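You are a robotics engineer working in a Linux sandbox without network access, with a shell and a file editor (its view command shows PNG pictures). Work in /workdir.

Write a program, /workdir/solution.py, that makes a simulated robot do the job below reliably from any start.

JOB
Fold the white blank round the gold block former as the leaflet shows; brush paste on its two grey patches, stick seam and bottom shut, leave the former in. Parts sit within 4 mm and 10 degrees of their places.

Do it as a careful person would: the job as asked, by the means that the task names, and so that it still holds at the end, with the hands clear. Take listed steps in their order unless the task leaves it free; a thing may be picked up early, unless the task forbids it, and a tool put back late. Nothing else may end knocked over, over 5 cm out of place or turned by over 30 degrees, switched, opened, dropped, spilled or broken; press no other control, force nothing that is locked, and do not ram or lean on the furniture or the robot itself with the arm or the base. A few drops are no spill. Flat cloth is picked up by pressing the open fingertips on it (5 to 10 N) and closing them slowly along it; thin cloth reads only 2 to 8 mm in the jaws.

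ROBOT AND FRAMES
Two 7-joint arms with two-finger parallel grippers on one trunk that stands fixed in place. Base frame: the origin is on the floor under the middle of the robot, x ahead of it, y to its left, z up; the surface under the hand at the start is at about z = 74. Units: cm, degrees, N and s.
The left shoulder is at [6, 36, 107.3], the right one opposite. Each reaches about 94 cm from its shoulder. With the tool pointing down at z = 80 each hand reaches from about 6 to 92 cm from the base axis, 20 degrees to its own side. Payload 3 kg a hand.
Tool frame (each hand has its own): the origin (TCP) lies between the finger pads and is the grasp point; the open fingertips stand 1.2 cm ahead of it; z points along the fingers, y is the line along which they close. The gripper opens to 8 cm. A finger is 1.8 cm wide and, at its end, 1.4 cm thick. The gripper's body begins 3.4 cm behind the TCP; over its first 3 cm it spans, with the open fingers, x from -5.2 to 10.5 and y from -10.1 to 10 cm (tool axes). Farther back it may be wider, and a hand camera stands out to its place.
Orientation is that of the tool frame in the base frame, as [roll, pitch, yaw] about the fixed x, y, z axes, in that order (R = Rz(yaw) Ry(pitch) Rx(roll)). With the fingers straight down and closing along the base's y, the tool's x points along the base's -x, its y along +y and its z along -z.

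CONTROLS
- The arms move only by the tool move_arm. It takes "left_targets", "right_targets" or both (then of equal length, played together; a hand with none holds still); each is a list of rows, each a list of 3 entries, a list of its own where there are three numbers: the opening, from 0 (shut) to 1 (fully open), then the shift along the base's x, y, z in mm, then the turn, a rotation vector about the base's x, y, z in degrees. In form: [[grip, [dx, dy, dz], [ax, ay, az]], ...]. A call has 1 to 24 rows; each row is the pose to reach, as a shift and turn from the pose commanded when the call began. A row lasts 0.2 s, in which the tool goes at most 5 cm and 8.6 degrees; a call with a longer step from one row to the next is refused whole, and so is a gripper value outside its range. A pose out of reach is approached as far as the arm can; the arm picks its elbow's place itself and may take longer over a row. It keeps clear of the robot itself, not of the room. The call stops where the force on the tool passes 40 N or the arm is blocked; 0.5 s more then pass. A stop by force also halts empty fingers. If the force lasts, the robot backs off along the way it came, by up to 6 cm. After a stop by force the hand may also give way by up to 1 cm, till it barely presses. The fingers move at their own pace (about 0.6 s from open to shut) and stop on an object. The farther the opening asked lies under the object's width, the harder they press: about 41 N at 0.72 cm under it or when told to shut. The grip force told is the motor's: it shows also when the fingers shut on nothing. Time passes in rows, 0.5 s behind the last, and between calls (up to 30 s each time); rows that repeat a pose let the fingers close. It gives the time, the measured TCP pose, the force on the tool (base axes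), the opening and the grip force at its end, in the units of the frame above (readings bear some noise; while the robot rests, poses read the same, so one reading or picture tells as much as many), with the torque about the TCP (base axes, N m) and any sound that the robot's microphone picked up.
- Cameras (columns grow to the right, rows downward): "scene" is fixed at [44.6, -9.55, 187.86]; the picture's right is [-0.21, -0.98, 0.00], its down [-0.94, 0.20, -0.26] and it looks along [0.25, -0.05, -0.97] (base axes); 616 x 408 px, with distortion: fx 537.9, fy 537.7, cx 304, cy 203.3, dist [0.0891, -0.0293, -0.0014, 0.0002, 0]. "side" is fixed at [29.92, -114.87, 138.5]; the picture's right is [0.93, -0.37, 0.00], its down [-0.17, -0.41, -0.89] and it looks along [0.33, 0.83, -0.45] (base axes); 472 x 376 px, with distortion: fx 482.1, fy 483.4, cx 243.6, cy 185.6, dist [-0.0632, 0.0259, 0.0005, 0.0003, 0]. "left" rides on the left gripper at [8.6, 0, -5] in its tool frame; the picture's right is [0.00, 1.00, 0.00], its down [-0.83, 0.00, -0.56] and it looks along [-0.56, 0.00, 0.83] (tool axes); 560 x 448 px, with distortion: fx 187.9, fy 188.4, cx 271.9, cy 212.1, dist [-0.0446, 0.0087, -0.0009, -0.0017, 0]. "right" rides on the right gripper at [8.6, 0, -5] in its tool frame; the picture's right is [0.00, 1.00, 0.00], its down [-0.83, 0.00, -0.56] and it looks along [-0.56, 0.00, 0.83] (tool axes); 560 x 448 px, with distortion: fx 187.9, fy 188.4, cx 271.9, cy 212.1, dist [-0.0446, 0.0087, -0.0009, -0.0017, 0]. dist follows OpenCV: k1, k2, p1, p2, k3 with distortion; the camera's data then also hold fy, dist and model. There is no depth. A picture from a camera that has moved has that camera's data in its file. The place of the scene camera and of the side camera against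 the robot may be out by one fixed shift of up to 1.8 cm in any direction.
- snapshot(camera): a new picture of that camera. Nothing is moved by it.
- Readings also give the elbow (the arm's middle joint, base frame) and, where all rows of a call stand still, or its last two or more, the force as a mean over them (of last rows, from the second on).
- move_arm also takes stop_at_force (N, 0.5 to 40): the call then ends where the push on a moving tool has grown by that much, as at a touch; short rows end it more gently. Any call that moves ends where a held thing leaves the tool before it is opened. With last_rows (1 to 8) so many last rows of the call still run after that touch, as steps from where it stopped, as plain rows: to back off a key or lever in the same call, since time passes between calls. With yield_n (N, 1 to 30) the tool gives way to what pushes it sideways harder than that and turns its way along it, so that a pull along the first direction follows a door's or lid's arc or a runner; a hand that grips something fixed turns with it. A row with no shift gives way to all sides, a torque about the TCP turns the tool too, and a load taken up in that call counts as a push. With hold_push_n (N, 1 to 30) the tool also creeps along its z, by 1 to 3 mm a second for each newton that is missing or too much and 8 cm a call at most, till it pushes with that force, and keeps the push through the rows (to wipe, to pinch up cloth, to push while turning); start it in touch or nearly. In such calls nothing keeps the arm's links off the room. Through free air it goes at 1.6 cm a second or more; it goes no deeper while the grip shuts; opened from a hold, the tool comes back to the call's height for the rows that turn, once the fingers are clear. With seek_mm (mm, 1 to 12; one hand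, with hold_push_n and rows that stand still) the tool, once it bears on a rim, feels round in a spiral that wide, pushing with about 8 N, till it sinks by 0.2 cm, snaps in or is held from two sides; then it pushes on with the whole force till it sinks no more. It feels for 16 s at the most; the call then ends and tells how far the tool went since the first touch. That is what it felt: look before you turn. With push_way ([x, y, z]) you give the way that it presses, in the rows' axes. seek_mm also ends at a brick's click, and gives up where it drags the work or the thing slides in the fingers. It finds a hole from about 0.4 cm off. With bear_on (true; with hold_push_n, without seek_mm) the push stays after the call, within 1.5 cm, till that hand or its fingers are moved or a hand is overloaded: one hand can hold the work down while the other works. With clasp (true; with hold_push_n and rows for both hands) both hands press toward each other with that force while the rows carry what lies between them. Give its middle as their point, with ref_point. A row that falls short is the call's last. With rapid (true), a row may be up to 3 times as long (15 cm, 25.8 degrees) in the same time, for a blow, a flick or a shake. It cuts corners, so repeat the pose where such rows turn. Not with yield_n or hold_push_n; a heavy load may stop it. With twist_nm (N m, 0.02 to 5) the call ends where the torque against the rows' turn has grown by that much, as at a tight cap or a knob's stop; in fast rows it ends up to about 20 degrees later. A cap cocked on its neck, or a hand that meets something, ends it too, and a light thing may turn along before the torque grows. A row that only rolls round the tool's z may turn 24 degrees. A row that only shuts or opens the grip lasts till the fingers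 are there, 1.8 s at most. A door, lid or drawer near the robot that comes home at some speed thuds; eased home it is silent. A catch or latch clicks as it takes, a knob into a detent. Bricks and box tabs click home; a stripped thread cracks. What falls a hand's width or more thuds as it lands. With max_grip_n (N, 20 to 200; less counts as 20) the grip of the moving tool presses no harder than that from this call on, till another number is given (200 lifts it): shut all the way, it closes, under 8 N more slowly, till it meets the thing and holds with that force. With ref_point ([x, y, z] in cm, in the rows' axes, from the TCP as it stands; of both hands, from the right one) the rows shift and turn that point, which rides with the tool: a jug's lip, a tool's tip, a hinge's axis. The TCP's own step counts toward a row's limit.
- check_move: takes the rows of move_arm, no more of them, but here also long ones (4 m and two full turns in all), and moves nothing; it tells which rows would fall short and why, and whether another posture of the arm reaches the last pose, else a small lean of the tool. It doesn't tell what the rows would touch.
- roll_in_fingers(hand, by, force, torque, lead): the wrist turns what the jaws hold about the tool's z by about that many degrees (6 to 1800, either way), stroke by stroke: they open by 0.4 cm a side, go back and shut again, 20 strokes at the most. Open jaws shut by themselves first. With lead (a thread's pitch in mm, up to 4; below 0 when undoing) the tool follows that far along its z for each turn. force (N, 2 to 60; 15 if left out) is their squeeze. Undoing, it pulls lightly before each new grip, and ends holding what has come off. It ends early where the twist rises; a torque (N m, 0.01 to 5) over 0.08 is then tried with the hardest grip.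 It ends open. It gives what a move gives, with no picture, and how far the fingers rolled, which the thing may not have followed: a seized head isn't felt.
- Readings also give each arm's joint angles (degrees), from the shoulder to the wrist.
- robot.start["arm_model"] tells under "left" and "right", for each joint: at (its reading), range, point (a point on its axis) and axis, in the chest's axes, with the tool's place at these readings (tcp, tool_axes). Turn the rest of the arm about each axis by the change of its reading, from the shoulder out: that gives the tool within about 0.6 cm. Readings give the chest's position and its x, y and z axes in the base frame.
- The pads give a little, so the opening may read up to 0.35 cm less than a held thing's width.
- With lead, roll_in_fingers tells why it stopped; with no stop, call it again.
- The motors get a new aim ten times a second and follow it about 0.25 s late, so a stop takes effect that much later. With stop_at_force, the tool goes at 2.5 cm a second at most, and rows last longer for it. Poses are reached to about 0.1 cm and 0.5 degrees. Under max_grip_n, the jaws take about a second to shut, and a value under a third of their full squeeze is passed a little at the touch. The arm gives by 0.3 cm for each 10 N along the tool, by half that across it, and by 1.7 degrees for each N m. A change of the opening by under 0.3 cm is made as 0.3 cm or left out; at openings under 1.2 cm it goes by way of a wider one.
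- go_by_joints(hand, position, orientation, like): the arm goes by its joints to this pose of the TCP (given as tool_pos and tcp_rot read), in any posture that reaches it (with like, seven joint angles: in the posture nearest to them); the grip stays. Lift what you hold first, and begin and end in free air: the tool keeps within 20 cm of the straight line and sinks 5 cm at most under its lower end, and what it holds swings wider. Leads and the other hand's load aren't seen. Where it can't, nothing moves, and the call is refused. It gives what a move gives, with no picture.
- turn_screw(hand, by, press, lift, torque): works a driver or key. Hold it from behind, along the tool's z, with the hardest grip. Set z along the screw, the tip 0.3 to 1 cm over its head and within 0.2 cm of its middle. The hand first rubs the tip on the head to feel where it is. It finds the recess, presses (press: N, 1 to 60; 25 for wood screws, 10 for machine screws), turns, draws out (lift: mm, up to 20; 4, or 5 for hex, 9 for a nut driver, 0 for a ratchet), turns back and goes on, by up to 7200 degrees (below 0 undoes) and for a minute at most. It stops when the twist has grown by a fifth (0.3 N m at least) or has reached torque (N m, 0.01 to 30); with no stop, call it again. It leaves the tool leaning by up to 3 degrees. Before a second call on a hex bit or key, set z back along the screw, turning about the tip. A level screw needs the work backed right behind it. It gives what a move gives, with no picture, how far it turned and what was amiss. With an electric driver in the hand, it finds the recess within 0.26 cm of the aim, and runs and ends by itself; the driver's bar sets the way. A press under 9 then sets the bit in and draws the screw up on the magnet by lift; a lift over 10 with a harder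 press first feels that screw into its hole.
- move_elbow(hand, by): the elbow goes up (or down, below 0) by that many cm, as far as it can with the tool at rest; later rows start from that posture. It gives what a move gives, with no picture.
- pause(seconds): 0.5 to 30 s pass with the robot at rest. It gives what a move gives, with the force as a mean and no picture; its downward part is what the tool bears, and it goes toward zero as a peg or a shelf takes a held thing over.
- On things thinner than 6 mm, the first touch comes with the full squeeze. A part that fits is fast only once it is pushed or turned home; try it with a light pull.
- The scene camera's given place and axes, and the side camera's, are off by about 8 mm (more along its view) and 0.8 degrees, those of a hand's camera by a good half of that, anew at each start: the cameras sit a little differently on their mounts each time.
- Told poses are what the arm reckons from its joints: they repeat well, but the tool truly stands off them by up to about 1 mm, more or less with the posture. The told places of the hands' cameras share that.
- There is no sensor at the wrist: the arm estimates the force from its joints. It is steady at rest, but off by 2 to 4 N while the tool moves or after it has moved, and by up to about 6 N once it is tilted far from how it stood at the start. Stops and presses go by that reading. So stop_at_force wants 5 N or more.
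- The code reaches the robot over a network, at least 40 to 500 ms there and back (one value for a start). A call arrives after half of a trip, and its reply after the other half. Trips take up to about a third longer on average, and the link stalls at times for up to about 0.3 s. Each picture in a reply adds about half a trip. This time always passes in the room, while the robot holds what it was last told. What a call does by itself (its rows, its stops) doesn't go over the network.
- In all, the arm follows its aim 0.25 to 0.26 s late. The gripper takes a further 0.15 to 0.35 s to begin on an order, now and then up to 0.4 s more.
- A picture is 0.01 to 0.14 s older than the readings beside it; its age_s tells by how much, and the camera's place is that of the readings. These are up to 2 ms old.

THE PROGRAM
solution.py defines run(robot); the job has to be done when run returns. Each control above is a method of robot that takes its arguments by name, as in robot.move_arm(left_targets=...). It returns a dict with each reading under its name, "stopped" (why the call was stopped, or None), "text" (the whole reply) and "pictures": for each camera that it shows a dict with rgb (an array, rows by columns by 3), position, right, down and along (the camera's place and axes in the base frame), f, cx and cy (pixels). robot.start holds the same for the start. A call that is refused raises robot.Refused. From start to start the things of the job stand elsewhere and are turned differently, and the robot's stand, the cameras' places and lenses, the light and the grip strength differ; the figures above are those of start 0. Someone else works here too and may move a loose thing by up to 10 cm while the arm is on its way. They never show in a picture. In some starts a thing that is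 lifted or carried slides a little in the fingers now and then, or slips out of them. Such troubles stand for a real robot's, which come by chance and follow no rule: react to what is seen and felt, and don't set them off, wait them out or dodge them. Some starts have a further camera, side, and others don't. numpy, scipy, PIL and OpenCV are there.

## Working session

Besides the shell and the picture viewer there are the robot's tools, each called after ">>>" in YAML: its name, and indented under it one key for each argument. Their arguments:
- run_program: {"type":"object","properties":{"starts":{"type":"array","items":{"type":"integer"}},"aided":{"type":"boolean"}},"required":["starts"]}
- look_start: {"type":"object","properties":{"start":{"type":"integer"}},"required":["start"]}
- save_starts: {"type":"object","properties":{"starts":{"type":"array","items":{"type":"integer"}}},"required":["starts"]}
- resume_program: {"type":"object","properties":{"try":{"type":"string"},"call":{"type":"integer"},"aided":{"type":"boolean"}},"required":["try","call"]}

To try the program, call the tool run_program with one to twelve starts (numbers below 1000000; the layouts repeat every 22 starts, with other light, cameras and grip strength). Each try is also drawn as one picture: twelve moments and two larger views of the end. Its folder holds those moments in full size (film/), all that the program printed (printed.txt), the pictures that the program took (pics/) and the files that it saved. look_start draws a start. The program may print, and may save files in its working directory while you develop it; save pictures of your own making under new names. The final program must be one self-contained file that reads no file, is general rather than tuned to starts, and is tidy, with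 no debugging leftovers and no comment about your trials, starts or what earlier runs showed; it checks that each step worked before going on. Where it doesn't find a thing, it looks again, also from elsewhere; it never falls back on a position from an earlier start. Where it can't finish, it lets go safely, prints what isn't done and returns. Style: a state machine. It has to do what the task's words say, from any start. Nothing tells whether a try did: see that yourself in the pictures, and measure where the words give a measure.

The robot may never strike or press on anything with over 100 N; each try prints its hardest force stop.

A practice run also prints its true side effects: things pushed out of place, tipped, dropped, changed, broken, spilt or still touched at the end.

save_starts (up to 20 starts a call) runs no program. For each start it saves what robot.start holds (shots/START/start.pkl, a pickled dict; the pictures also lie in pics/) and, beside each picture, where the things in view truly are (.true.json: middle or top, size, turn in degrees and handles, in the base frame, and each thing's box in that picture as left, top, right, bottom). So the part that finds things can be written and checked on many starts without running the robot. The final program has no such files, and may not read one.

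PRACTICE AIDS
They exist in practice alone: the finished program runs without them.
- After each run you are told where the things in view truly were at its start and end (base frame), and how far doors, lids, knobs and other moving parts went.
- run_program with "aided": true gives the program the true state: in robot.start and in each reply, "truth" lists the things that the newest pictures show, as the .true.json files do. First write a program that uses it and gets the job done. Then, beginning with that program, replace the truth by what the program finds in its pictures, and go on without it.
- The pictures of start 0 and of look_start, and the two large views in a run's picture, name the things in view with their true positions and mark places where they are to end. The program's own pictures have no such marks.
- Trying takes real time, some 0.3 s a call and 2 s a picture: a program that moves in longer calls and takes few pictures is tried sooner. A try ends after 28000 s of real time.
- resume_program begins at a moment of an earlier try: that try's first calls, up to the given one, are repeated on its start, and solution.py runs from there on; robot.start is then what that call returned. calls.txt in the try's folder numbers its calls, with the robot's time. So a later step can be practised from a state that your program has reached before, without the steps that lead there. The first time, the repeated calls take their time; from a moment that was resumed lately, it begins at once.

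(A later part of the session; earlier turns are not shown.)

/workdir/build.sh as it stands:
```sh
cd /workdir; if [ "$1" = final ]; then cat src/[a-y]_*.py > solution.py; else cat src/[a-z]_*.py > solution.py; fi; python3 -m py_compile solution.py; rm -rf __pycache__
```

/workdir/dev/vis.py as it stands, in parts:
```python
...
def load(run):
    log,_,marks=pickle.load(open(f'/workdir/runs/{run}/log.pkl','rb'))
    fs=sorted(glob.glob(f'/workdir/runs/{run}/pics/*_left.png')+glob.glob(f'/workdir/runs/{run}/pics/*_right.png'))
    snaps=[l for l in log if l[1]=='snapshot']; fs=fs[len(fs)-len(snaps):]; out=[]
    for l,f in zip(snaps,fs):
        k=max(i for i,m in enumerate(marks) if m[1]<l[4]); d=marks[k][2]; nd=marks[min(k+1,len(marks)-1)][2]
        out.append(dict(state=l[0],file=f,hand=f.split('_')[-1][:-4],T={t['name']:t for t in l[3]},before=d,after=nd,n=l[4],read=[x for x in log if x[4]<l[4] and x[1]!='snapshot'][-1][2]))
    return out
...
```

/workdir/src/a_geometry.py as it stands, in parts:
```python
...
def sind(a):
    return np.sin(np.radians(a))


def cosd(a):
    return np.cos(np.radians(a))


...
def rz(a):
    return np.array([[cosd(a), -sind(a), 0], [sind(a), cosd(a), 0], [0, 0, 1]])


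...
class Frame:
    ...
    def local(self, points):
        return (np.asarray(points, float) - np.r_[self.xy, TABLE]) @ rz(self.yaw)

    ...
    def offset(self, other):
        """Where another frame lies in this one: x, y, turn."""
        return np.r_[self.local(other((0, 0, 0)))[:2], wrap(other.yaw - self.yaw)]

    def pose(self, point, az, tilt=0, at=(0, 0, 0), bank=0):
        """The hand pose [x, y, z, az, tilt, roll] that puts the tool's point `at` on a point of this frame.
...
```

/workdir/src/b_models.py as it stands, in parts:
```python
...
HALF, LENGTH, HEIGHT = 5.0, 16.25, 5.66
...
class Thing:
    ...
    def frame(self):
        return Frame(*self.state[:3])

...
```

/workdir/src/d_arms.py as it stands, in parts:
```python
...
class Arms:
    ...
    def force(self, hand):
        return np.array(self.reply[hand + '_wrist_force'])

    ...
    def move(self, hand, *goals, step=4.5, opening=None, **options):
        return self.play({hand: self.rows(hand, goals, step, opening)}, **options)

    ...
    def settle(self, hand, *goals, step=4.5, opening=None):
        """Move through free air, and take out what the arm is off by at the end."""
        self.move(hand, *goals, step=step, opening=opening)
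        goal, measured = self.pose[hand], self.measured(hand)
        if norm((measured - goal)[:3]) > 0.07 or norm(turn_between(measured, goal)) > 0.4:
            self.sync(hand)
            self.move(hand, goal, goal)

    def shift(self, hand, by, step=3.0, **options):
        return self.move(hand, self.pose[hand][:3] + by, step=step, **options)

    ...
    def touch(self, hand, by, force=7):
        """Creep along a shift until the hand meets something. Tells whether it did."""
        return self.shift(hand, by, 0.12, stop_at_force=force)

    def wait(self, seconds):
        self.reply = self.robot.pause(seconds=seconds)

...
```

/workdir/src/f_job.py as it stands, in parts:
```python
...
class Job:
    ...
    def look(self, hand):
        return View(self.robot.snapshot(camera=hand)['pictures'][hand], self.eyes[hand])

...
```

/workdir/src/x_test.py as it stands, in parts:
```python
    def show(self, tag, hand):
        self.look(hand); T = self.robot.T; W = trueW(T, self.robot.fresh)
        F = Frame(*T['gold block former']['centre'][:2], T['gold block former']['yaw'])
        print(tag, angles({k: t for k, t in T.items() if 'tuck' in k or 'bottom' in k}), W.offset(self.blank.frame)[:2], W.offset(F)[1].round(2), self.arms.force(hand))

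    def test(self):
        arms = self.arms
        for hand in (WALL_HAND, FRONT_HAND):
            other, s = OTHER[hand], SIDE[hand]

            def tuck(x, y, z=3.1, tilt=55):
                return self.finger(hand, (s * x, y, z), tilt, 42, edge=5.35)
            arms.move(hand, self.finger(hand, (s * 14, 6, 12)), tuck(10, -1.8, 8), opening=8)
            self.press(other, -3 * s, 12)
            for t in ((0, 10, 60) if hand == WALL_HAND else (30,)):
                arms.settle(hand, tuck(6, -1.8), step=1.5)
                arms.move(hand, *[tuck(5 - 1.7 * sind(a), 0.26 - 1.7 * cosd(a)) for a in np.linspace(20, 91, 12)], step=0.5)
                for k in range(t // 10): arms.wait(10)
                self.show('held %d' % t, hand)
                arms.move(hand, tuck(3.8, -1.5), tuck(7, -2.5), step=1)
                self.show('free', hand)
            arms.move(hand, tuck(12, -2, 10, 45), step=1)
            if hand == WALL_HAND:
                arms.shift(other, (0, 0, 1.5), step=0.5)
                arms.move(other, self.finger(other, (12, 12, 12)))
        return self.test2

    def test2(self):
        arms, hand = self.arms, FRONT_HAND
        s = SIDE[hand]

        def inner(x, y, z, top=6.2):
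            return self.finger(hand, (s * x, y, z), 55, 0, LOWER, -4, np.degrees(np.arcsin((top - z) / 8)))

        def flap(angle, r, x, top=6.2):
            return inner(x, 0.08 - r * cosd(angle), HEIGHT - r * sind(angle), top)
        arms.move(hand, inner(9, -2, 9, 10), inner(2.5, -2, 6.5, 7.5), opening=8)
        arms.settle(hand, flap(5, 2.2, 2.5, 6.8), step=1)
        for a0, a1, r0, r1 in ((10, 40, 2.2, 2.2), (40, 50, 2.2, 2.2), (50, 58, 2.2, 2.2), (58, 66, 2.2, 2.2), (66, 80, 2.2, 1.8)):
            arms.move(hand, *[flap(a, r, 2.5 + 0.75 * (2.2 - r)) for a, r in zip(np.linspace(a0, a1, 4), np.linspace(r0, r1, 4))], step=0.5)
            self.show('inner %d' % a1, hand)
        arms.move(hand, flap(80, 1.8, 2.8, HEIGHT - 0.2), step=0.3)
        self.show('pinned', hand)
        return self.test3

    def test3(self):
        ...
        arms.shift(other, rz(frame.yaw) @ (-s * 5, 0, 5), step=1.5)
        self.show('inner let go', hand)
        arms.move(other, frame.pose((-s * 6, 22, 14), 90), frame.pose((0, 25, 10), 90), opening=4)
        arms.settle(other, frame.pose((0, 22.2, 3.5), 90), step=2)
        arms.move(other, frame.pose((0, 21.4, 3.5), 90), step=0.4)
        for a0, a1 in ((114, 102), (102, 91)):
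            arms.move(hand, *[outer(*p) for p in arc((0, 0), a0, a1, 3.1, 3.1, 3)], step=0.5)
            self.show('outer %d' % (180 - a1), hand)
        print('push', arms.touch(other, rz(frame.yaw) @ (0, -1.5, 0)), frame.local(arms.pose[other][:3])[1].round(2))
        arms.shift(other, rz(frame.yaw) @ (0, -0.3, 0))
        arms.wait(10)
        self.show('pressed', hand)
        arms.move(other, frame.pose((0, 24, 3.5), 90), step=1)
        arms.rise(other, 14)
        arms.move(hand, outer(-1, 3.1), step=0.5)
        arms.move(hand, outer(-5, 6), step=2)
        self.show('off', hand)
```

```bash
cd /workdir && cat src/g_paste.py src/h_fold.py src/y_main.py src/z_debug.py; cat dev/res.py
```

```text
    # ------------------------------------------------------------ paste

    def over_pot(self, height, back=0.0):
        """The pose of the brush hand at a height over the pot, or some way back from it."""
        az, tilt = self.dipping
        return np.r_[self.pot.frame.xy + back * np.array([cosd(az), sind(az)]), TABLE + height, az, tilt, 0]

    def take_brush(self):
        arms, hand = self.arms, 'right'
        for self.dipping in BRUSH_HOLDS:
            if spare_reach(hand, self.over_pot(BRUSH_GRIP)) > 2:
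                break
        arms.rise(hand, 22)
        arms.move(hand, self.over_pot(22, 14), opening=4)
        self.locate(self.pot, self.look(hand))
        arms.move(hand, self.over_pot(18), step=2.5)
        self.locate(self.pot, self.look(hand))
        arms.settle(hand, self.over_pot(15), self.over_pot(BRUSH_GRIP), step=2)
        arms.grip(hand, 0)
        self.check_hold(hand, HANDLE, 'brush')
        self.look(hand)
        return self.stroke

    def stroke(self):
        arms, hand, frame = self.arms, 'right', self.blank.frame
        arms.move(hand, self.over_pot(18), step=1.5)
        self.look(hand)
        arms.move(hand, self.over_pot(18, 12), step=3)
        start, end, step = STROKES[self.bare[0]]

        def brush(point, lift=0.0):
            return frame.pose(np.add(point, (0, 0, BRUSH_LENGTH + lift)), 100, self.dipping[1])
        arms.move(hand, brush(start, 7.5))
        self.look(hand)
        arms.settle(hand, brush(start, 1), step=2)
        arms.move(hand, brush(start), step=0.35)
        arms.move(hand, brush(end), step=step)
        arms.rise(hand, 18)
        self.look(hand)
        self.bare.pop(0)
        return self.dip

    def dip(self):
        arms, hand = self.arms, 'right'
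        arms.move(hand, self.over_pot(18, 12))
        arms.move(hand, self.over_pot(18), step=2)
        self.look(hand)
        arms.move(hand, self.over_pot(BRUSH_GRIP + 0.05), step=1.5)
        if self.bare:
            return self.stroke
        arms.grip(hand, 4)
        arms.rise(hand, 20)
        self.look(hand)
        arms.move(hand, self.over_pot(22, 12))
        return self.fold_wall

    # ------------------------------------------------------------ the tube

    def finger(self, hand, point, tilt=45, az=0, at=UPPER, edge=0.0, bank=0):
        """The pose that puts a fingertip on a point of the blank's frame, each hand from its own side.

        az turns the hand to come from the bag's bottom; edge is how far the touching point lies
        from the tool's middle, along the jaws' line toward the open end.
        """
        if hand == WALL_HAND:
            return self.blank.frame.pose(point, az, tilt, at + [0, -edge, 0], bank)
        return self.blank.frame.pose(point, 180 - az, tilt, at + [0, edge, 0], bank)

    def press(self, hand, x, y):
        """Press the shut fingers on the top of the bag."""
        self.arms.move(hand, self.finger(hand, (x, y, HEIGHT + 3), at=LOWER), opening=0)
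        self.arms.move(hand, self.finger(hand, (x, y, HEIGHT + 0.5), at=LOWER), step=1.5)
        if not self.arms.touch(hand, (0, 0, -1.2)):
            raise Setback('the bag is not under the fingers')
        self.arms.shift(hand, (0, 0, -0.2))

    def view_bag(self, hand, y=7):
        """Look at the bag from this hand's side and find it and the former anew."""
        self.arms.move(hand, self.finger(hand, (SIDE[hand] * 9, y, 14)), opening=8)
        view = self.look(hand)
        self.locate(self.former, view)
        self.locate(self.blank, view)
        return view

    def expect(self, **creases):
        for name, angle in creases.items():
            self.blank.angles[CREASES.index(name)] = self.blank.state[3 + CREASES.index(name)] = angle

    def fold_wall(self):
        arms = self.arms
        view = self.view_bag(WALL_HAND)
        print('paste', [paste_cover(self.blank, view, p) for p in PATCHES])

        def wall(x, z, at=UPPER):
            return self.finger(WALL_HAND, (x, 9, z), at=at)

        def stop(x, z):
            return self.finger(FRONT_HAND, (x, 5.5, z))
        arms.move(WALL_HAND, wall(-16, 10))
        arms.move(FRONT_HAND, stop(14, 14), stop(7, 6), opening=0)
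        arms.settle(FRONT_HAND, stop(5.05, 3.5), step=1)
        arms.settle(WALL_HAND, wall(-15, 1.6), step=2)
        arms.move(WALL_HAND, *[wall(*p) for p in arc((-5, 0), 167.5, 86, 7.36, 7.36)], step=1)
        arms.move(WALL_HAND, wall(-3.6, 7.2), wall(-3.9, 5.9, LOWER), wall(-3.5, 5.5, LOWER), wall(-3.5, 5.25, LOWER), step=0.4)
        arms.wait(12)
        arms.move(WALL_HAND, wall(-4.5, 7, LOWER), wall(-8, 7.5, LOWER), wall(-12, 6), step=1)
        print('wall', crease_angle(self.blank, self.look(WALL_HAND), ('left', 'seam')))
        return self.fold_front

    def fold_front(self):
        arms = self.arms

        def front(x, z, at=UPPER):
            return self.finger(FRONT_HAND, (x, 5.5, z), at=at)
        way = arc((-5, 0), 140, 88, 4.9, 4.5)
        arms.move(WALL_HAND, self.finger(WALL_HAND, (-11, 9, 3.2)),
                  *[self.finger(WALL_HAND, (x, 10.5, z), tilt) for (x, z), tilt in zip(way, np.linspace(45, 65, len(way)))], step=1)
        arms.move(FRONT_HAND, front(9, 8), front(23, 8))
        arms.settle(FRONT_HAND, front(22.5, 1.5), step=2)
        way = arc((5, 0), 5.8, 30, 14.85, 14.5, 3) + arc((5, 0), 30, 55, 14.5, 13.2, 4) + arc((5, 0), 55, 110, 13.2, 12.9, 4)
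        arms.move(FRONT_HAND, *[front(*p) for p in way], step=1.2)
        way = arc((5, 5.7), 135, 160, 6.3, 7.4, 4) + arc((5, 5.7), 160, 182, 7.4, 8.3, 2.5)
        arms.move(FRONT_HAND, *[front(*p, LOWER) for p in way], step=1)
        arms.wait(10)
        arms.move(WALL_HAND, self.finger(WALL_HAND, (-14, 9, 7), 60), step=1)
        return self.press_seam

    def press_seam(self):
        arms = self.arms
        for y in (9.5, 13.5):
            arms.shift(FRONT_HAND, (0, 0, 1.5), step=0.5)
            self.press(FRONT_HAND, -3.4, y)
            arms.wait(5)
        arms.shift(FRONT_HAND, (0, 0, 1.5), step=0.5)
        arms.move(FRONT_HAND, self.finger(FRONT_HAND, (12, 8, 13)))
        self.expect(right=90, front=90, left=90, seam=90)
        print('tube', crease_angle(self.blank, self.view_bag(WALL_HAND), CREASES[:4]))
        return self.test

    # ------------------------------------------------------------ the bottom

    def fold_tucks(self):
        arms = self.arms
        for hand in (WALL_HAND, FRONT_HAND):
            other, s = OTHER[hand], SIDE[hand]

            def tuck(x, y, z=3.1, tilt=55):
                return self.finger(hand, (s * x, y, z), tilt, 42, edge=5.35)
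            arms.move(hand, self.finger(hand, (s * 14, 6, 12)), tuck(10, -1.8, 8), opening=8)
            self.press(other, -3 * s, 12)
            arms.settle(hand, tuck(6, -1.8), step=1.5)
            arms.move(hand, *[tuck(5 - 1.7 * sind(a), 0.26 - 1.7 * cosd(a)) for a in np.linspace(20, 122, 16)], step=0.5)
            arms.wait(15)
            arms.move(hand, tuck(3.8, -0.5), tuck(7, -2.5), tuck(12, -2, 10, 45), step=1)
            if hand == WALL_HAND:
                arms.shift(other, (0, 0, 1.5), step=0.5)
                arms.move(other, self.finger(other, (12, 12, 12)))
                self.expect(left_tuck=70)
                self.view_bag(hand)
        arms.move(FRONT_HAND, self.blank.frame.pose((13, -2, 10), 0))
        arms.move(FRONT_HAND, self.blank.frame.pose((11, -2, 4), 0), step=2)
        print('tucks', crease_angle(self.blank, self.look(FRONT_HAND), CREASES[4:6]))
        self.expect(left_tuck=80, right_tuck=80)
        arms.rise(FRONT_HAND, 12)
        return self.fold_inner

    def fold_inner(self):
        arms, hand = self.arms, FRONT_HAND
        axes = tool(120, 55)

        def inner(angle):
            normal = np.array([0, -sind(angle), cosd(angle)])
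            point = np.array([1, 0.13 - 2 * cosd(angle), HEIGHT - 2 * sind(angle)])
            return self.finger(hand, point + normal * (abs(normal @ axes[:, :2]) @ (0.9, 1.4)), 55, 60, np.array([0, 0, 1.2]))
        arms.move(hand, self.finger(hand, (9, -5, 11), 55, 60), inner(0) + [0, 0, 3, 0, 0, 0], opening=0)
        arms.settle(hand, inner(0), step=1)
        arms.move(hand, *[inner(a) for a in np.linspace(5, 128, 22)], step=0.5)
        arms.wait(15)
        arms.move(hand, inner(90), inner(55), step=1)
        arms.move(hand, self.finger(hand, (0, -5.5, 4), 40, 60, edge=1.4), step=1.5)
        print('inner', crease_angle(self.blank, self.look(hand), ('inner',)))
        return self.fold_outer

    def fold_outer(self):
        arms, hand, other, frame = self.arms, FRONT_HAND, WALL_HAND, self.blank.frame

        def outer(y, z):
            return self.finger(hand, (0, y, z), 40, 60, edge=1.4)
        arms.settle(hand, outer(-5.2, 1.38), step=0.6)
        way = arc((0, 0), 157, 125, 3.55, 3.1, 6) + arc((0, 0), 125, 92, 3.1, 3.1, 3)
        arms.move(hand, *[outer(*p) for p in way], step=0.5)
        arms.shift(other, (0, 0, 6), step=1.5)
        arms.move(other, frame.pose((0, 26, 12), 90), opening=4)
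        arms.settle(other, frame.pose((0, 25, 3.5), 90), step=2)
        arms.move(other, frame.pose((0, 21.9, 3.5), 90), step=0.4)
        print('push', arms.touch(other, frame((0, 20.3, 3.5)) - frame((0, 21.9, 3.5))), frame.local(arms.pose[other][:3])[1].round(2), end=' ')
        arms.shift(other, rz(frame.yaw) @ (0, -0.15, 0))
        arms.wait(10)
        print(arms.force(hand), arms.force(other))
        arms.move(other, frame.pose((0, 24, 3.5), 90), step=1)
        arms.rise(other, 14)
        arms.move(hand, outer(-1, 3.1), step=0.5)
        arms.move(hand, outer(-5, 6), step=2)
        return self.inspect

    def inspect(self):
        arms = self.arms
        arms.rise(FRONT_HAND, 14)
        arms.park(FRONT_HAND)
        self.expect(left_tuck=90, right_tuck=90, inner=90, outer=90)
        self.former.put(self.blank.frame.moved(0, HOME))
        print('outer', crease_angle(self.blank, self.view_bag(WALL_HAND, 1), ('outer',)))
        arms.park(WALL_HAND)
        return None


def run(robot):
    Job(robot).run()


np.set_printoptions(precision=2,suppress=True,linewidth=200)
import pickle,zlib,base64,traceback
RESUME=None
class Spy:
    def __init__(s,r): s._r=r; s.T={t['name']:t for t in r.start.get('truth',[])}; s.log=[]; s.state=''; s.fresh=set(); s.n=0; s.marks=[]
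    def __getattr__(s,k):
        f=getattr(s._r,k)
        if k in('start','Refused'): return f
        def g(**a):
            s.n+=1; r=f(**a)
            if k=='snapshot':
                for t in r.get('truth',[]): s.T[t['name']]=t; s.fresh.add(t['name'])
                b=s.T.get('paste pot brush')
                if s.state in('stroke','dip') and b and 'paste pot brush' in [t['name'] for t in r.get('truth',[])] and s.last['right_width']<2.5:
                    d=np.array(b['centre'])-s.last['right_tool_pos']+[0,0,3.2]
                    if norm(d)>0.3 or b['tilt']>1: print('   BRUSH',s.n,d,b['tilt'])
            elif 'time' in r: s.last=r
            if 'time' in r or k=='snapshot': s.log.append((s.state,k,{x:r[x] for x in r if x.startswith(('left_','right_','time','stopped'))},[t for t in r.get('truth',[])] if k=='snapshot' else None,s.n))
            if k=='move_arm':
                extra=[l for l in r['text'].split('\n') if not l.startswith(('time','left_','right_','chest','left joints','right joints','stops so far'))]
                if extra and not (r['stopped'] and 'stop_at_force' in a and 'left the tool' not in r['stopped']): print('   TEXT',s.n,str(extra)[:140])
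            return r
        return g
def angles(T): return ' '.join('%s=%.0f'%(''.join(w[0] for w in k[16:].split()),t['now']) for k,t in sorted(T.items()) if 'now' in t and 'blank' in k)
def trueW(T,fresh):
    if 'white bag blank' in fresh: b=T['white bag blank']; return Frame(*b['centre'][:2],b['yaw']).moved(0,-8.13)
    if 'white bag blank front' in fresh and 'gold block former' in fresh and T['white bag blank front']['now']>80: return Frame(*T['white bag blank front']['centre'][:2],T['gold block former']['yaw']).moved(0,-8.23)
_enter=Job.enter
def pack(j): return dict(things=[(t.state.copy(),t.angles.copy()) for t in (j.blank,j.former,j.pot)],eyes={h:dict(e.__dict__) for h,e in j.eyes.items()},pose={h:p.copy() for h,p in j.arms.pose.items()},opening=dict(j.arms.opening),
    rest=pickle.loads(pickle.dumps({k:v for k,v in j.__dict__.items() if isinstance(v,(list,tuple,np.ndarray,float,int,str,dict)) and k not in('eyes','visits')})),
    layout=j.layout and (j.layout.table.astype(np.float16),j.layout.room.astype(np.float16),tuple(j.layout.site.xy)))
def enter(j,state):
    s=j.robot; s.state=state.__name__; s.fresh=set(); s.marks.append((s.state,s.n,pack(j))); n=_enter(j,state); T=s.T
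    if state.__name__!='choose' and s.fresh:
        o='%s t=%.0f'%(state.__name__,j.arms.reply['time']); W=trueW(T,s.fresh)
        if state.__name__ in QUIET: return n
        if W: o+=' err%s'%(W.offset(j.blank.frame))
        if 'gold block former' in s.fresh:
            f=T['gold block former']; F=Frame(*f['centre'][:2],f['yaw'])
            if W: o+=' FinW%s'%W.offset(F)
        if state.__name__ not in('survey','seat','relay','slide_blank','slide_former'): o+=' '+angles({k:T[k] for k in s.fresh if any(x in k for x in SHOW.get(state.__name__,'a'))})
        print(o)
    return n
QUIET=('survey','take_brush','stroke','seat','dip','relay','slide_blank','slide_former')
SHOW={'fold_wall':('outer','side','seam','front'),'press_seam':('side','seam','front'),'fold_tucks':('tuck',),'fold_inner':('inner',),'inspect':()}
Job.enter=enter
def run(robot):
    s=Spy(robot); j=Job(s)
    try:
        if RESUME:
            name,s.n,d=pickle.loads(zlib.decompress(base64.b64decode(RESUME)))
            for t,(a,b) in zip((j.blank,j.former,j.pot),d['things']): t.state,t.angles=a,b
            for h,e in d['eyes'].items(): j.eyes[h].__dict__.update(e)
            j.__dict__.update(d['rest']); j.arms.pose=d['pose']; j.arms.opening=d['opening']
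            L=j.layout=Layout.__new__(Layout); L.blank,L.former,L.pot=j.blank,j.former,j.pot
            L.table,L.room=d['layout'][0].astype(float),d['layout'][1].astype(float); L.site=Frame(*d['layout'][2],FOLD_YAW)
            j.run(getattr(j,name))
        else: j.run()
    finally: pickle.dump((s.log,robot.start.get('arm_model'),s.marks),open('log.pkl','wb'))
# usage: res.py run state [nth]  -> builds solution.py resuming there
import sys,pickle,zlib,base64,os
log,_,marks=pickle.load(open(f'/workdir/runs/{sys.argv[1]}/log.pkl','rb'))
m=[x for x in marks if x[0]==sys.argv[2]][int(sys.argv[3]) if len(sys.argv)>3 else 0]
os.system('sh /workdir/build.sh')
s=open('/workdir/solution.py').read().replace('RESUME=None','RESUME=%r'%base64.b64encode(zlib.compress(pickle.dumps(m))))
open('/workdir/solution.py','w').write(s); print('call',m[1])
```

```bash
cd /workdir && ls runs | tail -5 && python3 dev/res.py 032_start6 test2 && wc -l runs/032_start6/calls.txt && sed -n '185,200p' runs/032_start6/calls.txt | cut -c1-160
```

```text
029_start26
029_start7
030_start24
031_start6
032_start6
call 193
222 runs/032_start6/calls.txt
185 397.5 s move_arm
186 401.2 s move_arm
187 411.8 s pause
188 422.5 s pause
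189 433.1 s pause
190 433.3 s snapshot
191 435.2 s move_arm
192 435.4 s snapshot
193 437.9 s move_arm
194 439.9 s move_arm
195 441.2 s move_arm
196 442.2 s move_arm
197 443.7 s move_arm
198 443.9 s snapshot
199 445.5 s move_arm
200 445.6 s snapshot
```

>>> resume_program:
  try: "032_start6"
  call: 193
  aided: true

```text
start 6: the program ran to its end; ended at 504 s after 51 calls; force stops 0; side effects: none; picture: runs/033_start6/film.png
truly, at the start (base frame, cm): white bag blank middle [67.8, -21.5, 74.0], turned -91.0 degrees; gold block former middle [62.0, 8.7, 76.6], turned -32.0 degrees; white bag blank inner bottom flap middle [57.7, -36.7, 76.0], turned to 21.5 degrees (shut 90.0, open 0.0); white bag blank right tuck middle [58.4, -29.0, 74.8], turned to 24.0 degrees (shut 90.0, open 0.0); white bag blank outer bottom flap middle [57.9, -21.3, 74.9], turned to 25.5 degrees (shut 90.0, open 0.0); paste pot brush middle [64.0, -46.7, 80.8], turned -66.0 degrees; white bag blank left tuck middle [58.7, -13.7, 75.2], turned to 24.0 degrees (shut 90.0, open 0.0); white bag blank right side middle [67.7, -29.4, 74.2], turned to 3.6 degrees (shut 90.0, open 0.0); white bag blank front middle [67.5, -37.0, 75.4], turned to 8.1 degrees (shut 90.0, open 0.0); white bag blank seam flap middle [68.5, -10.0, 75.9], turned to 22.0 degrees (shut 90.0, open 0.0); paste pot middle [64.0, -46.7, 77.1], turned -66.0 degrees; white bag blank left side middle [68.1, -13.9, 74.6], turned to 11.0 degrees (shut 90.0, open 0.0); blue banded bundle middle [74.5, 31.2, 75.1], turned -90.0 degrees; press board middle [60.8, 39.2, 74.8], turned -90.0 degrees; wing nut middle [84.6, 28.9, 76.0], turned 0.0 degrees; red banded bundle middle [74.5, 39.2, 75.1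], turned -90.0 degrees
truly, at the end (base frame, cm): gold block former middle [46.2, -0.4, 76.7], turned 91.0 degrees; white bag blank left tuck middle [56.9, -3.9, 76.8], turned to 65.6 degrees (shut 90.0, open 0.0); white bag blank inner bottom flap middle [57.4, -0.3, 78.3], turned to 52.0 degrees (shut 90.0, open 0.0); white bag blank outer bottom flap middle [57.8, -0.3, 75.4], turned to 45.8 degrees (shut 90.0, open 0.0); white bag blank seam flap middle [47.9, -4.0, 79.5], turned to 89.3 degrees (shut 90.0, open 0.0); white bag blank left side middle [48.3, -5.4, 76.8], turned to 90.6 degrees (shut 90.0, open 0.0); white bag blank front middle [48.3, -0.3, 79.7], turned to 90.5 degrees (shut 90.0, open 0.0); white bag blank right side middle [48.1, 4.6, 76.9], turned to 89.7 degrees (shut 90.0, open 0.0); leaflet middle [94.5, -19.8, 87.3], turned -103.0 degrees; blue banded bundle middle [74.5, 31.2, 75.1], turned -90.0 degrees; paste pot brush middle [64.1, -46.7, 80.8], turned -65.0 degrees; paste pot middle [64.1, -46.7, 77.1], turned -66.0 degrees; wing nut middle [84.6, 28.9, 76.0], turned 0.0 degrees; press board middle [60.8, 39.2, 74.8], turned -90.0 degrees
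truly, parts that move: white bag blank inner bottom flap turns from 90 (shut) to 0 (open) degrees: 21.5 at the start, 21.5 to 90.6 on the way, 52 at the end; white bag blank right tuck turns from 90 (shut) to 0 (open) degrees: 24 at the start, 24 to 91.5 on the way, 53.4 at the end; white bag blank outer bottom flap turns from 90 (shut) to 0 (open) degrees: 25.5 at the start, 22.8 to 90.7 on the way, 45.8 at the end; white bag blank left tuck turns from 90 (shut) to 0 (open) degrees: 24 at the start, 24 to 89.9 on the way, 65.6 at the end; white bag blank right side turns from 90 (shut) to 0 (open) degrees: 3.6 at the start, 3.6 to 90.9 on the way, 89.7 at the end; white bag blank front turns from 90 (shut) to 0 (open) degrees: 8.1 at the start, 8.1 to 91 on the way, 90.5 at the end; white bag blank seam flap turns from 90 (shut) to 0 (open) degrees: 22 at the start, 22 to 90.5 on the way, 89.3 at the end; white bag blank left side turns from 90 (shut) to 0 (open) degrees: 11 at the start, 11 to 91.1 on the way, 90.6 at the end
inner 40 ibf=39 lt=50 obf=23 rt=53 [ 0.12 -0.04] 10.43 [ 2.9 -0.3 -0.8]
inner 50 ibf=40 lt=51 obf=23 rt=53 [ 0.02 -0.04] 10.53 [6.3 0.9 2.5]
inner 58 ibf=41 lt=52 obf=23 rt=53 [ 0.02 -0.14] 10.43 [8.5 1.7 5. ]
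inner 66 ibf=41 lt=52 obf=23 rt=53 [-0.13 -0.24] 10.44 [11.1  1.3  6.6]
inner 80 ibf=71 lt=79 obf=23 rt=53 [-0.13 -0.24] 10.44 [ 5.4  0.4 -2.9]
pinned ibf=69 lt=77 obf=23 rt=53 [-0.13 -0.24] 10.44 [6.5 0.7 3.5]
test2 t=452 err[-0.13 -0.24 -0.62] FinW[-0.12 10.44  0.  ] f=91 ibf=69 ls=91 lt=77 obf=23 rs=89 sf=89
hand off ibf=68 lt=77 obf=23 rt=53 [ 0.08 -0.25] 10.43 [ 0.4  0.5 -1.6]
near ibf=68 lt=77 obf=23 rt=53 [ 0.08 -0.25] 10.43 [ 1.   0.2 -1.2]
scoop ibf=68 lt=77 obf=23 rt=53 [ 0.08 -0.25] 10.43 [ 0.   0.7 -1.9]
outer 50 ibf=68 lt=77 obf=50 rt=53 [ 0.08 -0.25] 10.43 [ 1.7  1.2 -2.3]
    [4.2 0.4 2. ]
outer 60 ibf=68 lt=77 obf=53 rt=53 [ 0.08 -0.25] 10.72 [ 2.7  0.7 -4.4]
    [3.  0.  1.9]
outer 66 ibf=68 lt=77 obf=53 rt=53 [ 0.08 -0.25] 11.02 [ 3.   0.7 -5. ]
    [2.6 0.1 4. ]
inner let go ibf=69 lt=78 obf=53 rt=53 [ 0.08 -0.25] 11.12 [ 1.3  1.2 -1.8]
outer 78 ibf=67 lt=76 obf=52 rt=53 [ 0.08 -0.25] 10.62 [21.4  0.8 -3.3]
outer 89 ibf=90 lt=89 obf=90 rt=53 [ 0.08 -0.25] 10.02 [ 3.   0.1 -2.4]
push True 20.93
pressed ibf=91 lt=90 obf=91 rt=53 [ 0.08 -0.25] 9.52 [ 4.9  0.8 -2.9]
off ibf=52 lt=66 obf=46 rt=53 [ 0.08 -0.25] 9.72 [ 0.9  0.9 -2. ]
test3 t=503 err[ 0.08 -0.25 -0.62] FinW[ 0.26  9.72 -1.  ] f=90 ibf=52 ls=91 lt=66 obf=46 rs=90 sf=89
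```

View /workdir/runs/033_start6/film.png

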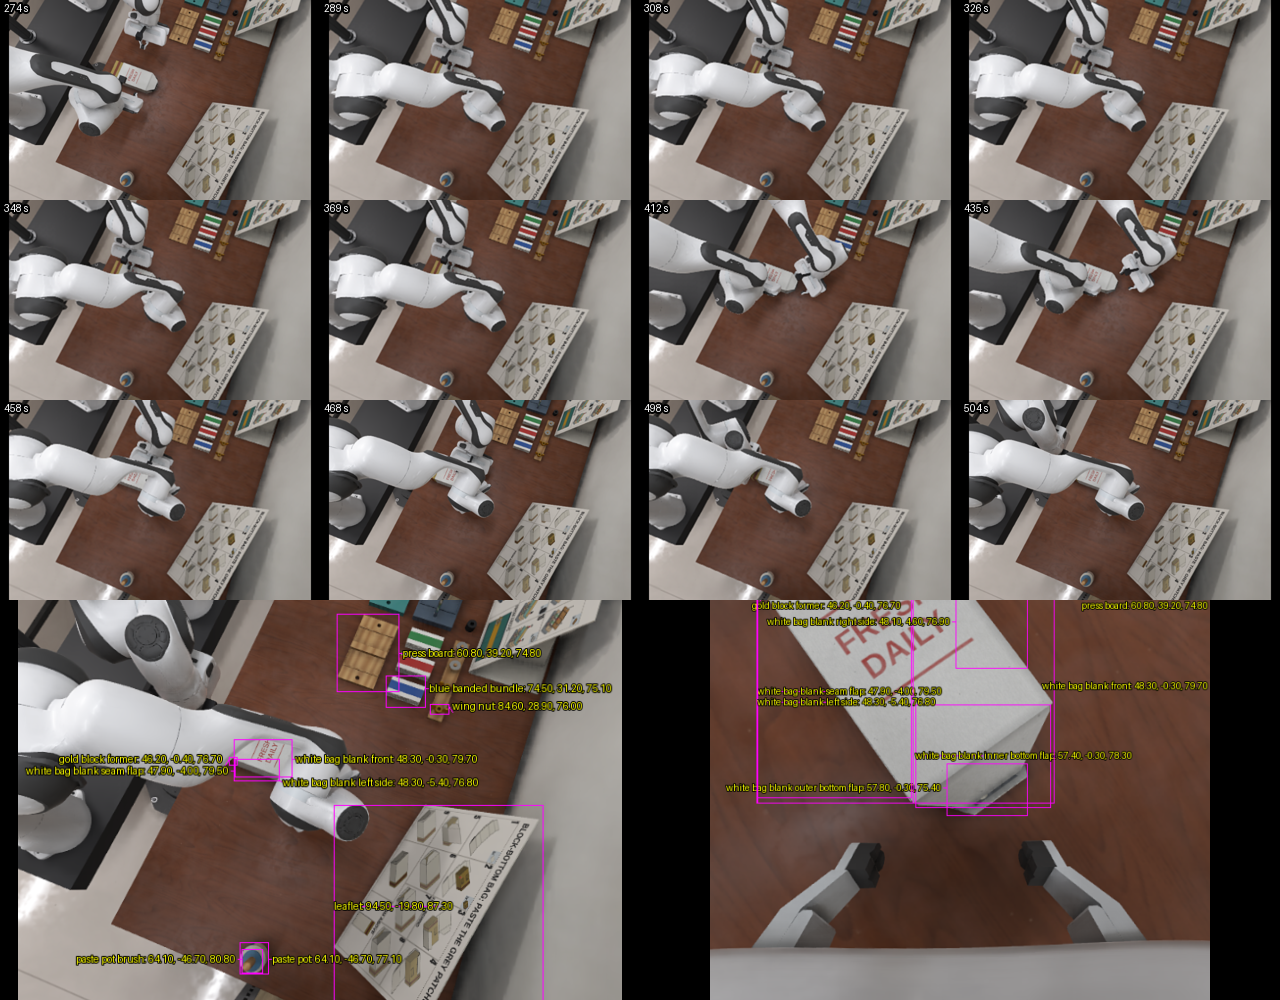

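```bash
cd /workdir && ls runs/033_start6/pics | tail -20; cat dev/mont.py
```

```text
261_right.json
261_right.png
263_right.json
263_right.png
265_right.json
265_right.png
267_right.json
267_right.png
268_scene.json
268_scene.png
271_right.json
271_right.png
278_right.json
278_right.png
280_right.json
280_right.png
285_right.json
285_right.png
290_right.json
290_right.png
import sys,cv2,numpy as np
# usage: mont.py out cols scale files...
out,cols,sc=sys.argv[1],int(sys.argv[2]),float(sys.argv[3])
ims=[]
for f in sys.argv[4:]:
    crop=None
    if '@' in f: f,c=f.split('@'); crop=list(map(int,c.split(',')))
    im=cv2.imread(f)
    if crop: im=im[crop[1]:crop[3],crop[0]:crop[2]]
    im=cv2.resize(im,None,fx=sc,fy=sc,interpolation=cv2.INTER_CUBIC if sc>1 else cv2.INTER_AREA)
    cv2.putText(im,f.split('/')[-1][:-4],(3,14),0,0.5,(0,255,255),1); ims.append(im)
h=max(i.shape[0] for i in ims); w=max(i.shape[1] for i in ims)
rows=(len(ims)+cols-1)//cols
o=np.zeros((h*rows,w*cols,3),np.uint8)
for k,im in enumerate(ims): o[k//cols*h:k//cols*h+im.shape[0],k%cols*w:k%cols*w+im.shape[1]]=im
cv2.imwrite(out,o)
```

```bash
cd /workdir && cat > dev/tl.py <<'E'
import sys,pickle
log,_,marks=pickle.load(open(f'/workdir/runs/{sys.argv[1]}/log.pkl','rb'))
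t={};last=0
for st,k,r,_,n in log:
    if 'time' in r: last=r['time']
    t[n]=last
print(' '.join('%s@%d:%.0f'%(m[0],m[1],t.get(m[1],0)) for m in marks),'end',last)
E
python3 dev/tl.py 031_start6; python3 dev/tl.py 032_start6; python3 dev/tl.py 029_start7; cat runs/032_start6/printed.txt | cut -c1-150
```

```text
survey@0:0 choose@22:36 seat@22:36 choose@39:75 seat@39:75 choose@54:95 seat@54:95 choose@69:114 take_brush@69:114 stroke@77:125 dip@88:142 stroke@92:150 dip@102:163 fold_wall@110:175 fold_front@122:211 press_seam@130:246 test@146:274 end 274.4
test@146:0 test2@193:438 test3@212:486 end 508.4
survey@0:0 choose@22:34 relay@22:34 choose@37:59 seat@37:59 choose@57:99 seat@57:99 choose@71:117 take_brush@71:117 stroke@78:125 dip@89:141 stroke@93:148 dip@104:161 fold_wall@112:172 fold_front@125:208 press_seam@134:242 fold_tucks@150:268 fold_inner@178:346 fold_outer@186:376 inspect@201:413 end 425.9
held 0 ibf=22 lt=88 obf=23 rt=24 [ 0.12 -0.14] 10.43 [ 1.2  0.5 -2.1]
free ibf=22 lt=44 obf=23 rt=24 [ 0.12 -0.14] 10.43 [ 0.2  0.4 -1.4]
held 10 ibf=22 lt=87 obf=23 rt=24 [ 0.12 -0.14] 10.43 [ 1.5  0.8 -2.9]
free ibf=22 lt=50 obf=23 rt=24 [ 0.12 -0.14] 10.43 [ 0.2  1.3 -1.4]
held 60 ibf=22 lt=86 obf=23 rt=24 [ 0.12 -0.14] 10.43 [ 2.   0.8 -2.6]
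free ibf=22 lt=50 obf=23 rt=24 [ 0.12 -0.14] 10.43 [-0.3  2.  -1.9]
held 30 ibf=22 lt=50 obf=23 rt=92 [ 0.12 -0.14] 10.33 [ 4.3  1.  -2.7]
free ibf=22 lt=50 obf=23 rt=53 [ 0.12 -0.14] 10.33 [ 2.  -0.7 -2.9]
test t=438 err[ 0.12 -0.14  0.38] FinW[-0.06 10.33  0.  ] f=90 ibf=22 ls=90 lt=50 obf=23 rs=90 rt=53 sf=90
inner 40 ibf=39 lt=51 obf=23 rt=53 [ 0.12 -0.14] 10.33 [ 1.5 -1.2  1.5]
inner 48 ibf=39 lt=51 obf=23 rt=53 [ 0.12 -0.14] 10.33 [ 1.2 -0.2  6.4]
inner 56 ibf=40 lt=52 obf=23 rt=55 [ 0.12 -0.14] 10.33 [4.6 1.7 9.6]
inner 64 ibf=59 lt=72 obf=23 rt=71 [ 0.12 -0.14] 10.33 [1.9 0.2 1.7]
inner 75 ibf=67 lt=77 obf=23 rt=77 [ 0.12 -0.14] 10.33 [ 3.4 -1.7  3.9]
inner 95 ibf=90 lt=89 obf=23 rt=89 [ 0.12 -0.14] 10.43 [3.7 0.  0.9]
free ibf=45 lt=59 obf=23 rt=58 [ 0.12 -0.14] 10.43 [ 2.   0.  -0.9]
test2 t=486 err[ 0.12 -0.14  0.38] FinW[-0.06 10.43  0.  ] f=90 ibf=45 ls=90 lt=59 obf=23 rs=90 rt=58 sf=90
outer ibf=43 lt=59 obf=45 rt=59 [-0.3  -1.44] 10.54 [18.2  4.2 -8.2]
off ibf=43 lt=59 obf=45 rt=59 [ 0.07 -1.36] 10.43 [ 3.6  1.2 -7.7]
off ibf=42 lt=54 obf=27 rt=56 [ 0.24 -1.35] 10.33 [ 2.1 -1.7 -1. ]
test3 t=508 err[ 0.24 -1.35 -0.62] FinW[ 0.08 10.33  0.  ] f=91 ibf=42 ls=91 lt=54 obf=27 rs=89 rt=56 sf=89
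```

```bash
cd /workdir && python3 - <<'E'
s=open('src/x_test.py').read()
a=s.index("            for t in ((0, 10, 60)"); b=s.index("            arms.move(hand, tuck(12, -2, 10, 45), step=1)")
s=s[:a]+"""            arms.settle(hand, tuck(6, -1.8), step=1.5)
            arms.move(hand, *[tuck(5 - 1.7 * sind(a), 0.26 - 1.7 * cosd(a)) for a in np.linspace(20, 108, 12)], step=0.5)
            arms.wait(6)
            self.show('held', hand); print('   ', arms.force(other))
            arms.move(hand, tuck(3.8, -1.5), tuck(7, -2.5), step=1)
            self.show('free', hand)
"""+s[b:]
s=s.replace("((10, 40, 2.2, 2.2), (40, 50, 2.2, 2.2), (50, 58, 2.2, 2.2), (58, 66, 2.2, 2.2), (66, 80, 2.2, 1.8))","((10, 40, 2.2, 2.2), (40, 50, 2.2, 2.2), (50, 58, 2.2, 2.2), (58, 66, 2.2, 2.2), (66, 88, 2.2, 1.8))")
s=s.replace("flap(80, 1.8, 2.8, HEIGHT - 0.2)","flap(88, 1.8, 2.8, HEIGHT - 0.2)")
s=s.replace("self.look(hand); T =","self.robot.fresh = set(); self.look(hand); T =").replace("W.offset(self.blank.frame)[:2], W.offset(F)[1].round(2)","W and W.offset(self.blank.frame)[:2], self.blank.frame.offset(F)[1].round(2)")
open('src/x_test.py','w').write(s)
E
python3 dev/res.py 031_start6 test
```

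```text
call 146
```

>>> resume_program:
  try: "031_start6"
  call: 146
  aided: true

```text
start 6: the program ran to its end; ended at 395 s after 79 calls; force stops 0; side effects: none; picture: runs/034_start6/film.png
truly, at the start (base frame, cm): white bag blank middle [67.8, -21.5, 74.0], turned -91.0 degrees; gold block former middle [62.0, 8.7, 76.6], turned -32.0 degrees; white bag blank inner bottom flap middle [57.7, -36.7, 76.0], turned to 21.5 degrees (shut 90.0, open 0.0); white bag blank right tuck middle [58.4, -29.0, 74.8], turned to 24.0 degrees (shut 90.0, open 0.0); white bag blank outer bottom flap middle [57.9, -21.3, 74.9], turned to 25.5 degrees (shut 90.0, open 0.0); paste pot brush middle [64.0, -46.7, 80.8], turned -66.0 degrees; white bag blank left tuck middle [58.7, -13.7, 75.2], turned to 24.0 degrees (shut 90.0, open 0.0); white bag blank right side middle [67.7, -29.4, 74.2], turned to 3.6 degrees (shut 90.0, open 0.0); white bag blank front middle [67.5, -37.0, 75.4], turned to 8.1 degrees (shut 90.0, open 0.0); white bag blank seam flap middle [68.5, -10.0, 75.9], turned to 22.0 degrees (shut 90.0, open 0.0); paste pot middle [64.0, -46.7, 77.1], turned -66.0 degrees; white bag blank left side middle [68.1, -13.9, 74.6], turned to 11.0 degrees (shut 90.0, open 0.0); blue banded bundle middle [74.5, 31.2, 75.1], turned -90.0 degrees; press board middle [60.8, 39.2, 74.8], turned -90.0 degrees; wing nut middle [84.6, 28.9, 76.0], turned 0.0 degrees; red banded bundle middle [74.5, 39.2, 75.1], turned -90.0 degrees
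truly, at the end (base frame, cm): white bag blank middle [48.3, -0.5, 74.0], turned 91.0 degrees; gold block former middle [46.1, -0.5, 76.7], turned 91.0 degrees; white bag blank left tuck middle [56.3, -3.8, 76.8], turned to 89.9 degrees (shut 90.0, open 0.0); white bag blank inner bottom flap middle [56.3, -0.3, 77.9], turned to 90.5 degrees (shut 90.0, open 0.0); white bag blank outer bottom flap middle [56.5, -0.3, 75.9], turned to 90.7 degrees (shut 90.0, open 0.0); white bag blank seam flap middle [47.9, -4.1, 79.5], turned to 89.7 degrees (shut 90.0, open 0.0); white bag blank left side middle [48.3, -5.5, 76.8], turned to 90.2 degrees (shut 90.0, open 0.0); white bag blank front middle [48.3, -0.4, 79.7], turned to 90.1 degrees (shut 90.0, open 0.0); white bag blank right side middle [48.1, 4.5, 76.9], turned to 90.1 degrees (shut 90.0, open 0.0); leaflet middle [94.5, -19.8, 87.3], turned -103.0 degrees; blue banded bundle middle [74.5, 31.2, 75.1], turned -90.0 degrees; paste pot brush middle [64.1, -46.7, 80.8], turned -65.0 degrees; paste pot middle [64.1, -46.7, 77.1], turned -66.0 degrees; wing nut middle [84.6, 28.9, 76.0], turned 0.0 degrees; press board middle [60.8, 39.2, 74.8], turned -90.0 degrees
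truly, parts that move: white bag blank inner bottom flap turns from 90 (shut) to 0 (open) degrees: 21.5 at the start, 21.5 to 90.5 on the way, 90.5 at the end; white bag blank right tuck turns from 90 (shut) to 0 (open) degrees: 24 at the start, 24 to 98.6 on the way, 84.5 at the end; white bag blank outer bottom flap turns from 90 (shut) to 0 (open) degrees: 25.5 at the start, 22.8 to 90.7 on the way, 90.7 at the end; white bag blank left tuck turns from 90 (shut) to 0 (open) degrees: 24 at the start, 24 to 98.5 on the way, 89.9 at the end; white bag blank right side turns from 90 (shut) to 0 (open) degrees: 3.6 at the start, 3.6 to 90.9 on the way, 90.1 at the end; white bag blank front turns from 90 (shut) to 0 (open) degrees: 8.1 at the start, 8.1 to 90.3 on the way, 90.1 at the end; white bag blank seam flap turns from 90 (shut) to 0 (open) degrees: 22 at the start, 22 to 90.5 on the way, 89.7 at the end; white bag blank left side turns from 90 (shut) to 0 (open) degrees: 11 at the start, 11 to 90.4 on the way, 90.2 at the end
held ibf=22 lt=98 obf=23 rt=24 [ 0.37 -0.14] 11.08 [ 3.2  0.2 -2.7]
    [1.4 1.1 4.4]
free ibf=22 lt=57 obf=23 rt=24 [ 0.37 -0.14] 10.98 [ 0.5  1.3 -1.2]
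held ibf=22 lt=57 obf=23 rt=99 [ 0.12 -0.24] 11.08 [ 5.7  1.3 -4.5]
    [-1.5  0.3  4.8]
free ibf=22 lt=57 obf=23 rt=57 [ 0.12 -0.24] 11.08 [ 2.3 -0.1 -1.1]
test t=329 err[ 0.12 -0.24  0.38] FinW[-0.05 10.83  0.  ] f=90 ibf=22 ls=90 lt=57 obf=23 rs=90 rt=57 sf=90
inner 40 ibf=38 lt=57 obf=23 rt=57 [ 0.12 -0.24] 11.08 [ 3.4 -0.2 -1.8]
inner 50 ibf=45 lt=59 obf=23 rt=59 [ 0.12 -0.24] 11.08 [3.7 1.6 0.1]
inner 58 ibf=54 lt=67 obf=23 rt=67 [ 0.12 -0.24] 11.08 [ 3.2  0.9 -1.8]
inner 66 ibf=62 lt=74 obf=23 rt=73 [ 0.12 -0.24] 11.08 [ 4.6  1.7 -2. ]
inner 88 ibf=82 lt=85 obf=23 rt=85 [ 0.12 -0.24] 11.08 [ 4.6  0.8 -1.6]
pinned ibf=80 lt=84 obf=23 rt=84 [ 0.12 -0.24] 11.08 [4.9 0.8 3. ]
test2 t=344 err[ 0.12 -0.24  0.38] FinW[-0.05 10.83  0.  ] f=90 ibf=80 ls=90 lt=84 obf=23 rs=90 rt=84 sf=90
hand off ibf=80 lt=84 obf=23 rt=84 [ 0.12 -0.24] 11.08 [ 0.2 -0.1 -1.7]
near ibf=80 lt=84 obf=23 rt=84 [ 0.12 -0.24] 11.08 [ 0.7 -0.1 -0.6]
scoop ibf=80 lt=84 obf=23 rt=84 [ 0.12 -0.24] 11.08 [ 0.9  1.2 -1.2]
outer 50 ibf=80 lt=84 obf=49 rt=84 [ 0.12 -0.24] 11.08 [ 0.8  1.  -2.1]
    [4.1 1.1 2.6]
outer 60 ibf=80 lt=84 obf=56 rt=84 [ 0.12 -0.24] 11.08 [ 1.3  1.2 -2.2]
    [4.3 1.  2.1]
outer 66 ibf=80 lt=84 obf=61 rt=84 [ 0.12 -0.24] 11.08 [ 0.7  1.1 -3.2]
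    [4.1 1.  2.3]
inner let go ibf=73 lt=80 obf=58 rt=84 [ 0.02 -0.44] 11.38 [ 0.8  0.6 -3.4]
outer 78 ibf=84 lt=86 obf=76 rt=84 [ 0.02 -0.14] 10.47 [ 1.2  1.8 -1.9]
outer 89 ibf=88 lt=88 obf=87 rt=84 [ 0.02 -0.14] 10.47 [ 1.7  1.  -2. ]
push True 21.0
pressed ibf=90 lt=90 obf=91 rt=84 [0.13 0.56] 9.78 [ 4.5  1.3 -3.4]
off ibf=90 lt=90 obf=91 rt=84 [0.13 0.26] 10.07 [-0.2  1.8 -1.8]
test3 t=395 err[0.13 0.26 0.38] FinW[ 0.04 10.33  0.  ] f=90 ibf=90 ls=90 lt=90 obf=91 rs=90 sf=90
```

```bash
cd /workdir && python3 - <<'E'
s=open('src/x_test.py').read()
s=s.replace("""        print('push', arms.touch(other, rz(frame.yaw) @ (0, -1.5, 0)), frame.local(arms.pose[other][:3])[1].round(2))
        arms.shift(other, rz(frame.yaw) @ (0, -0.3, 0))
""","")
open('src/x_test.py','w').write(s)
E
python3 dev/res.py 034_start6 test3
```

```text
call 189
```

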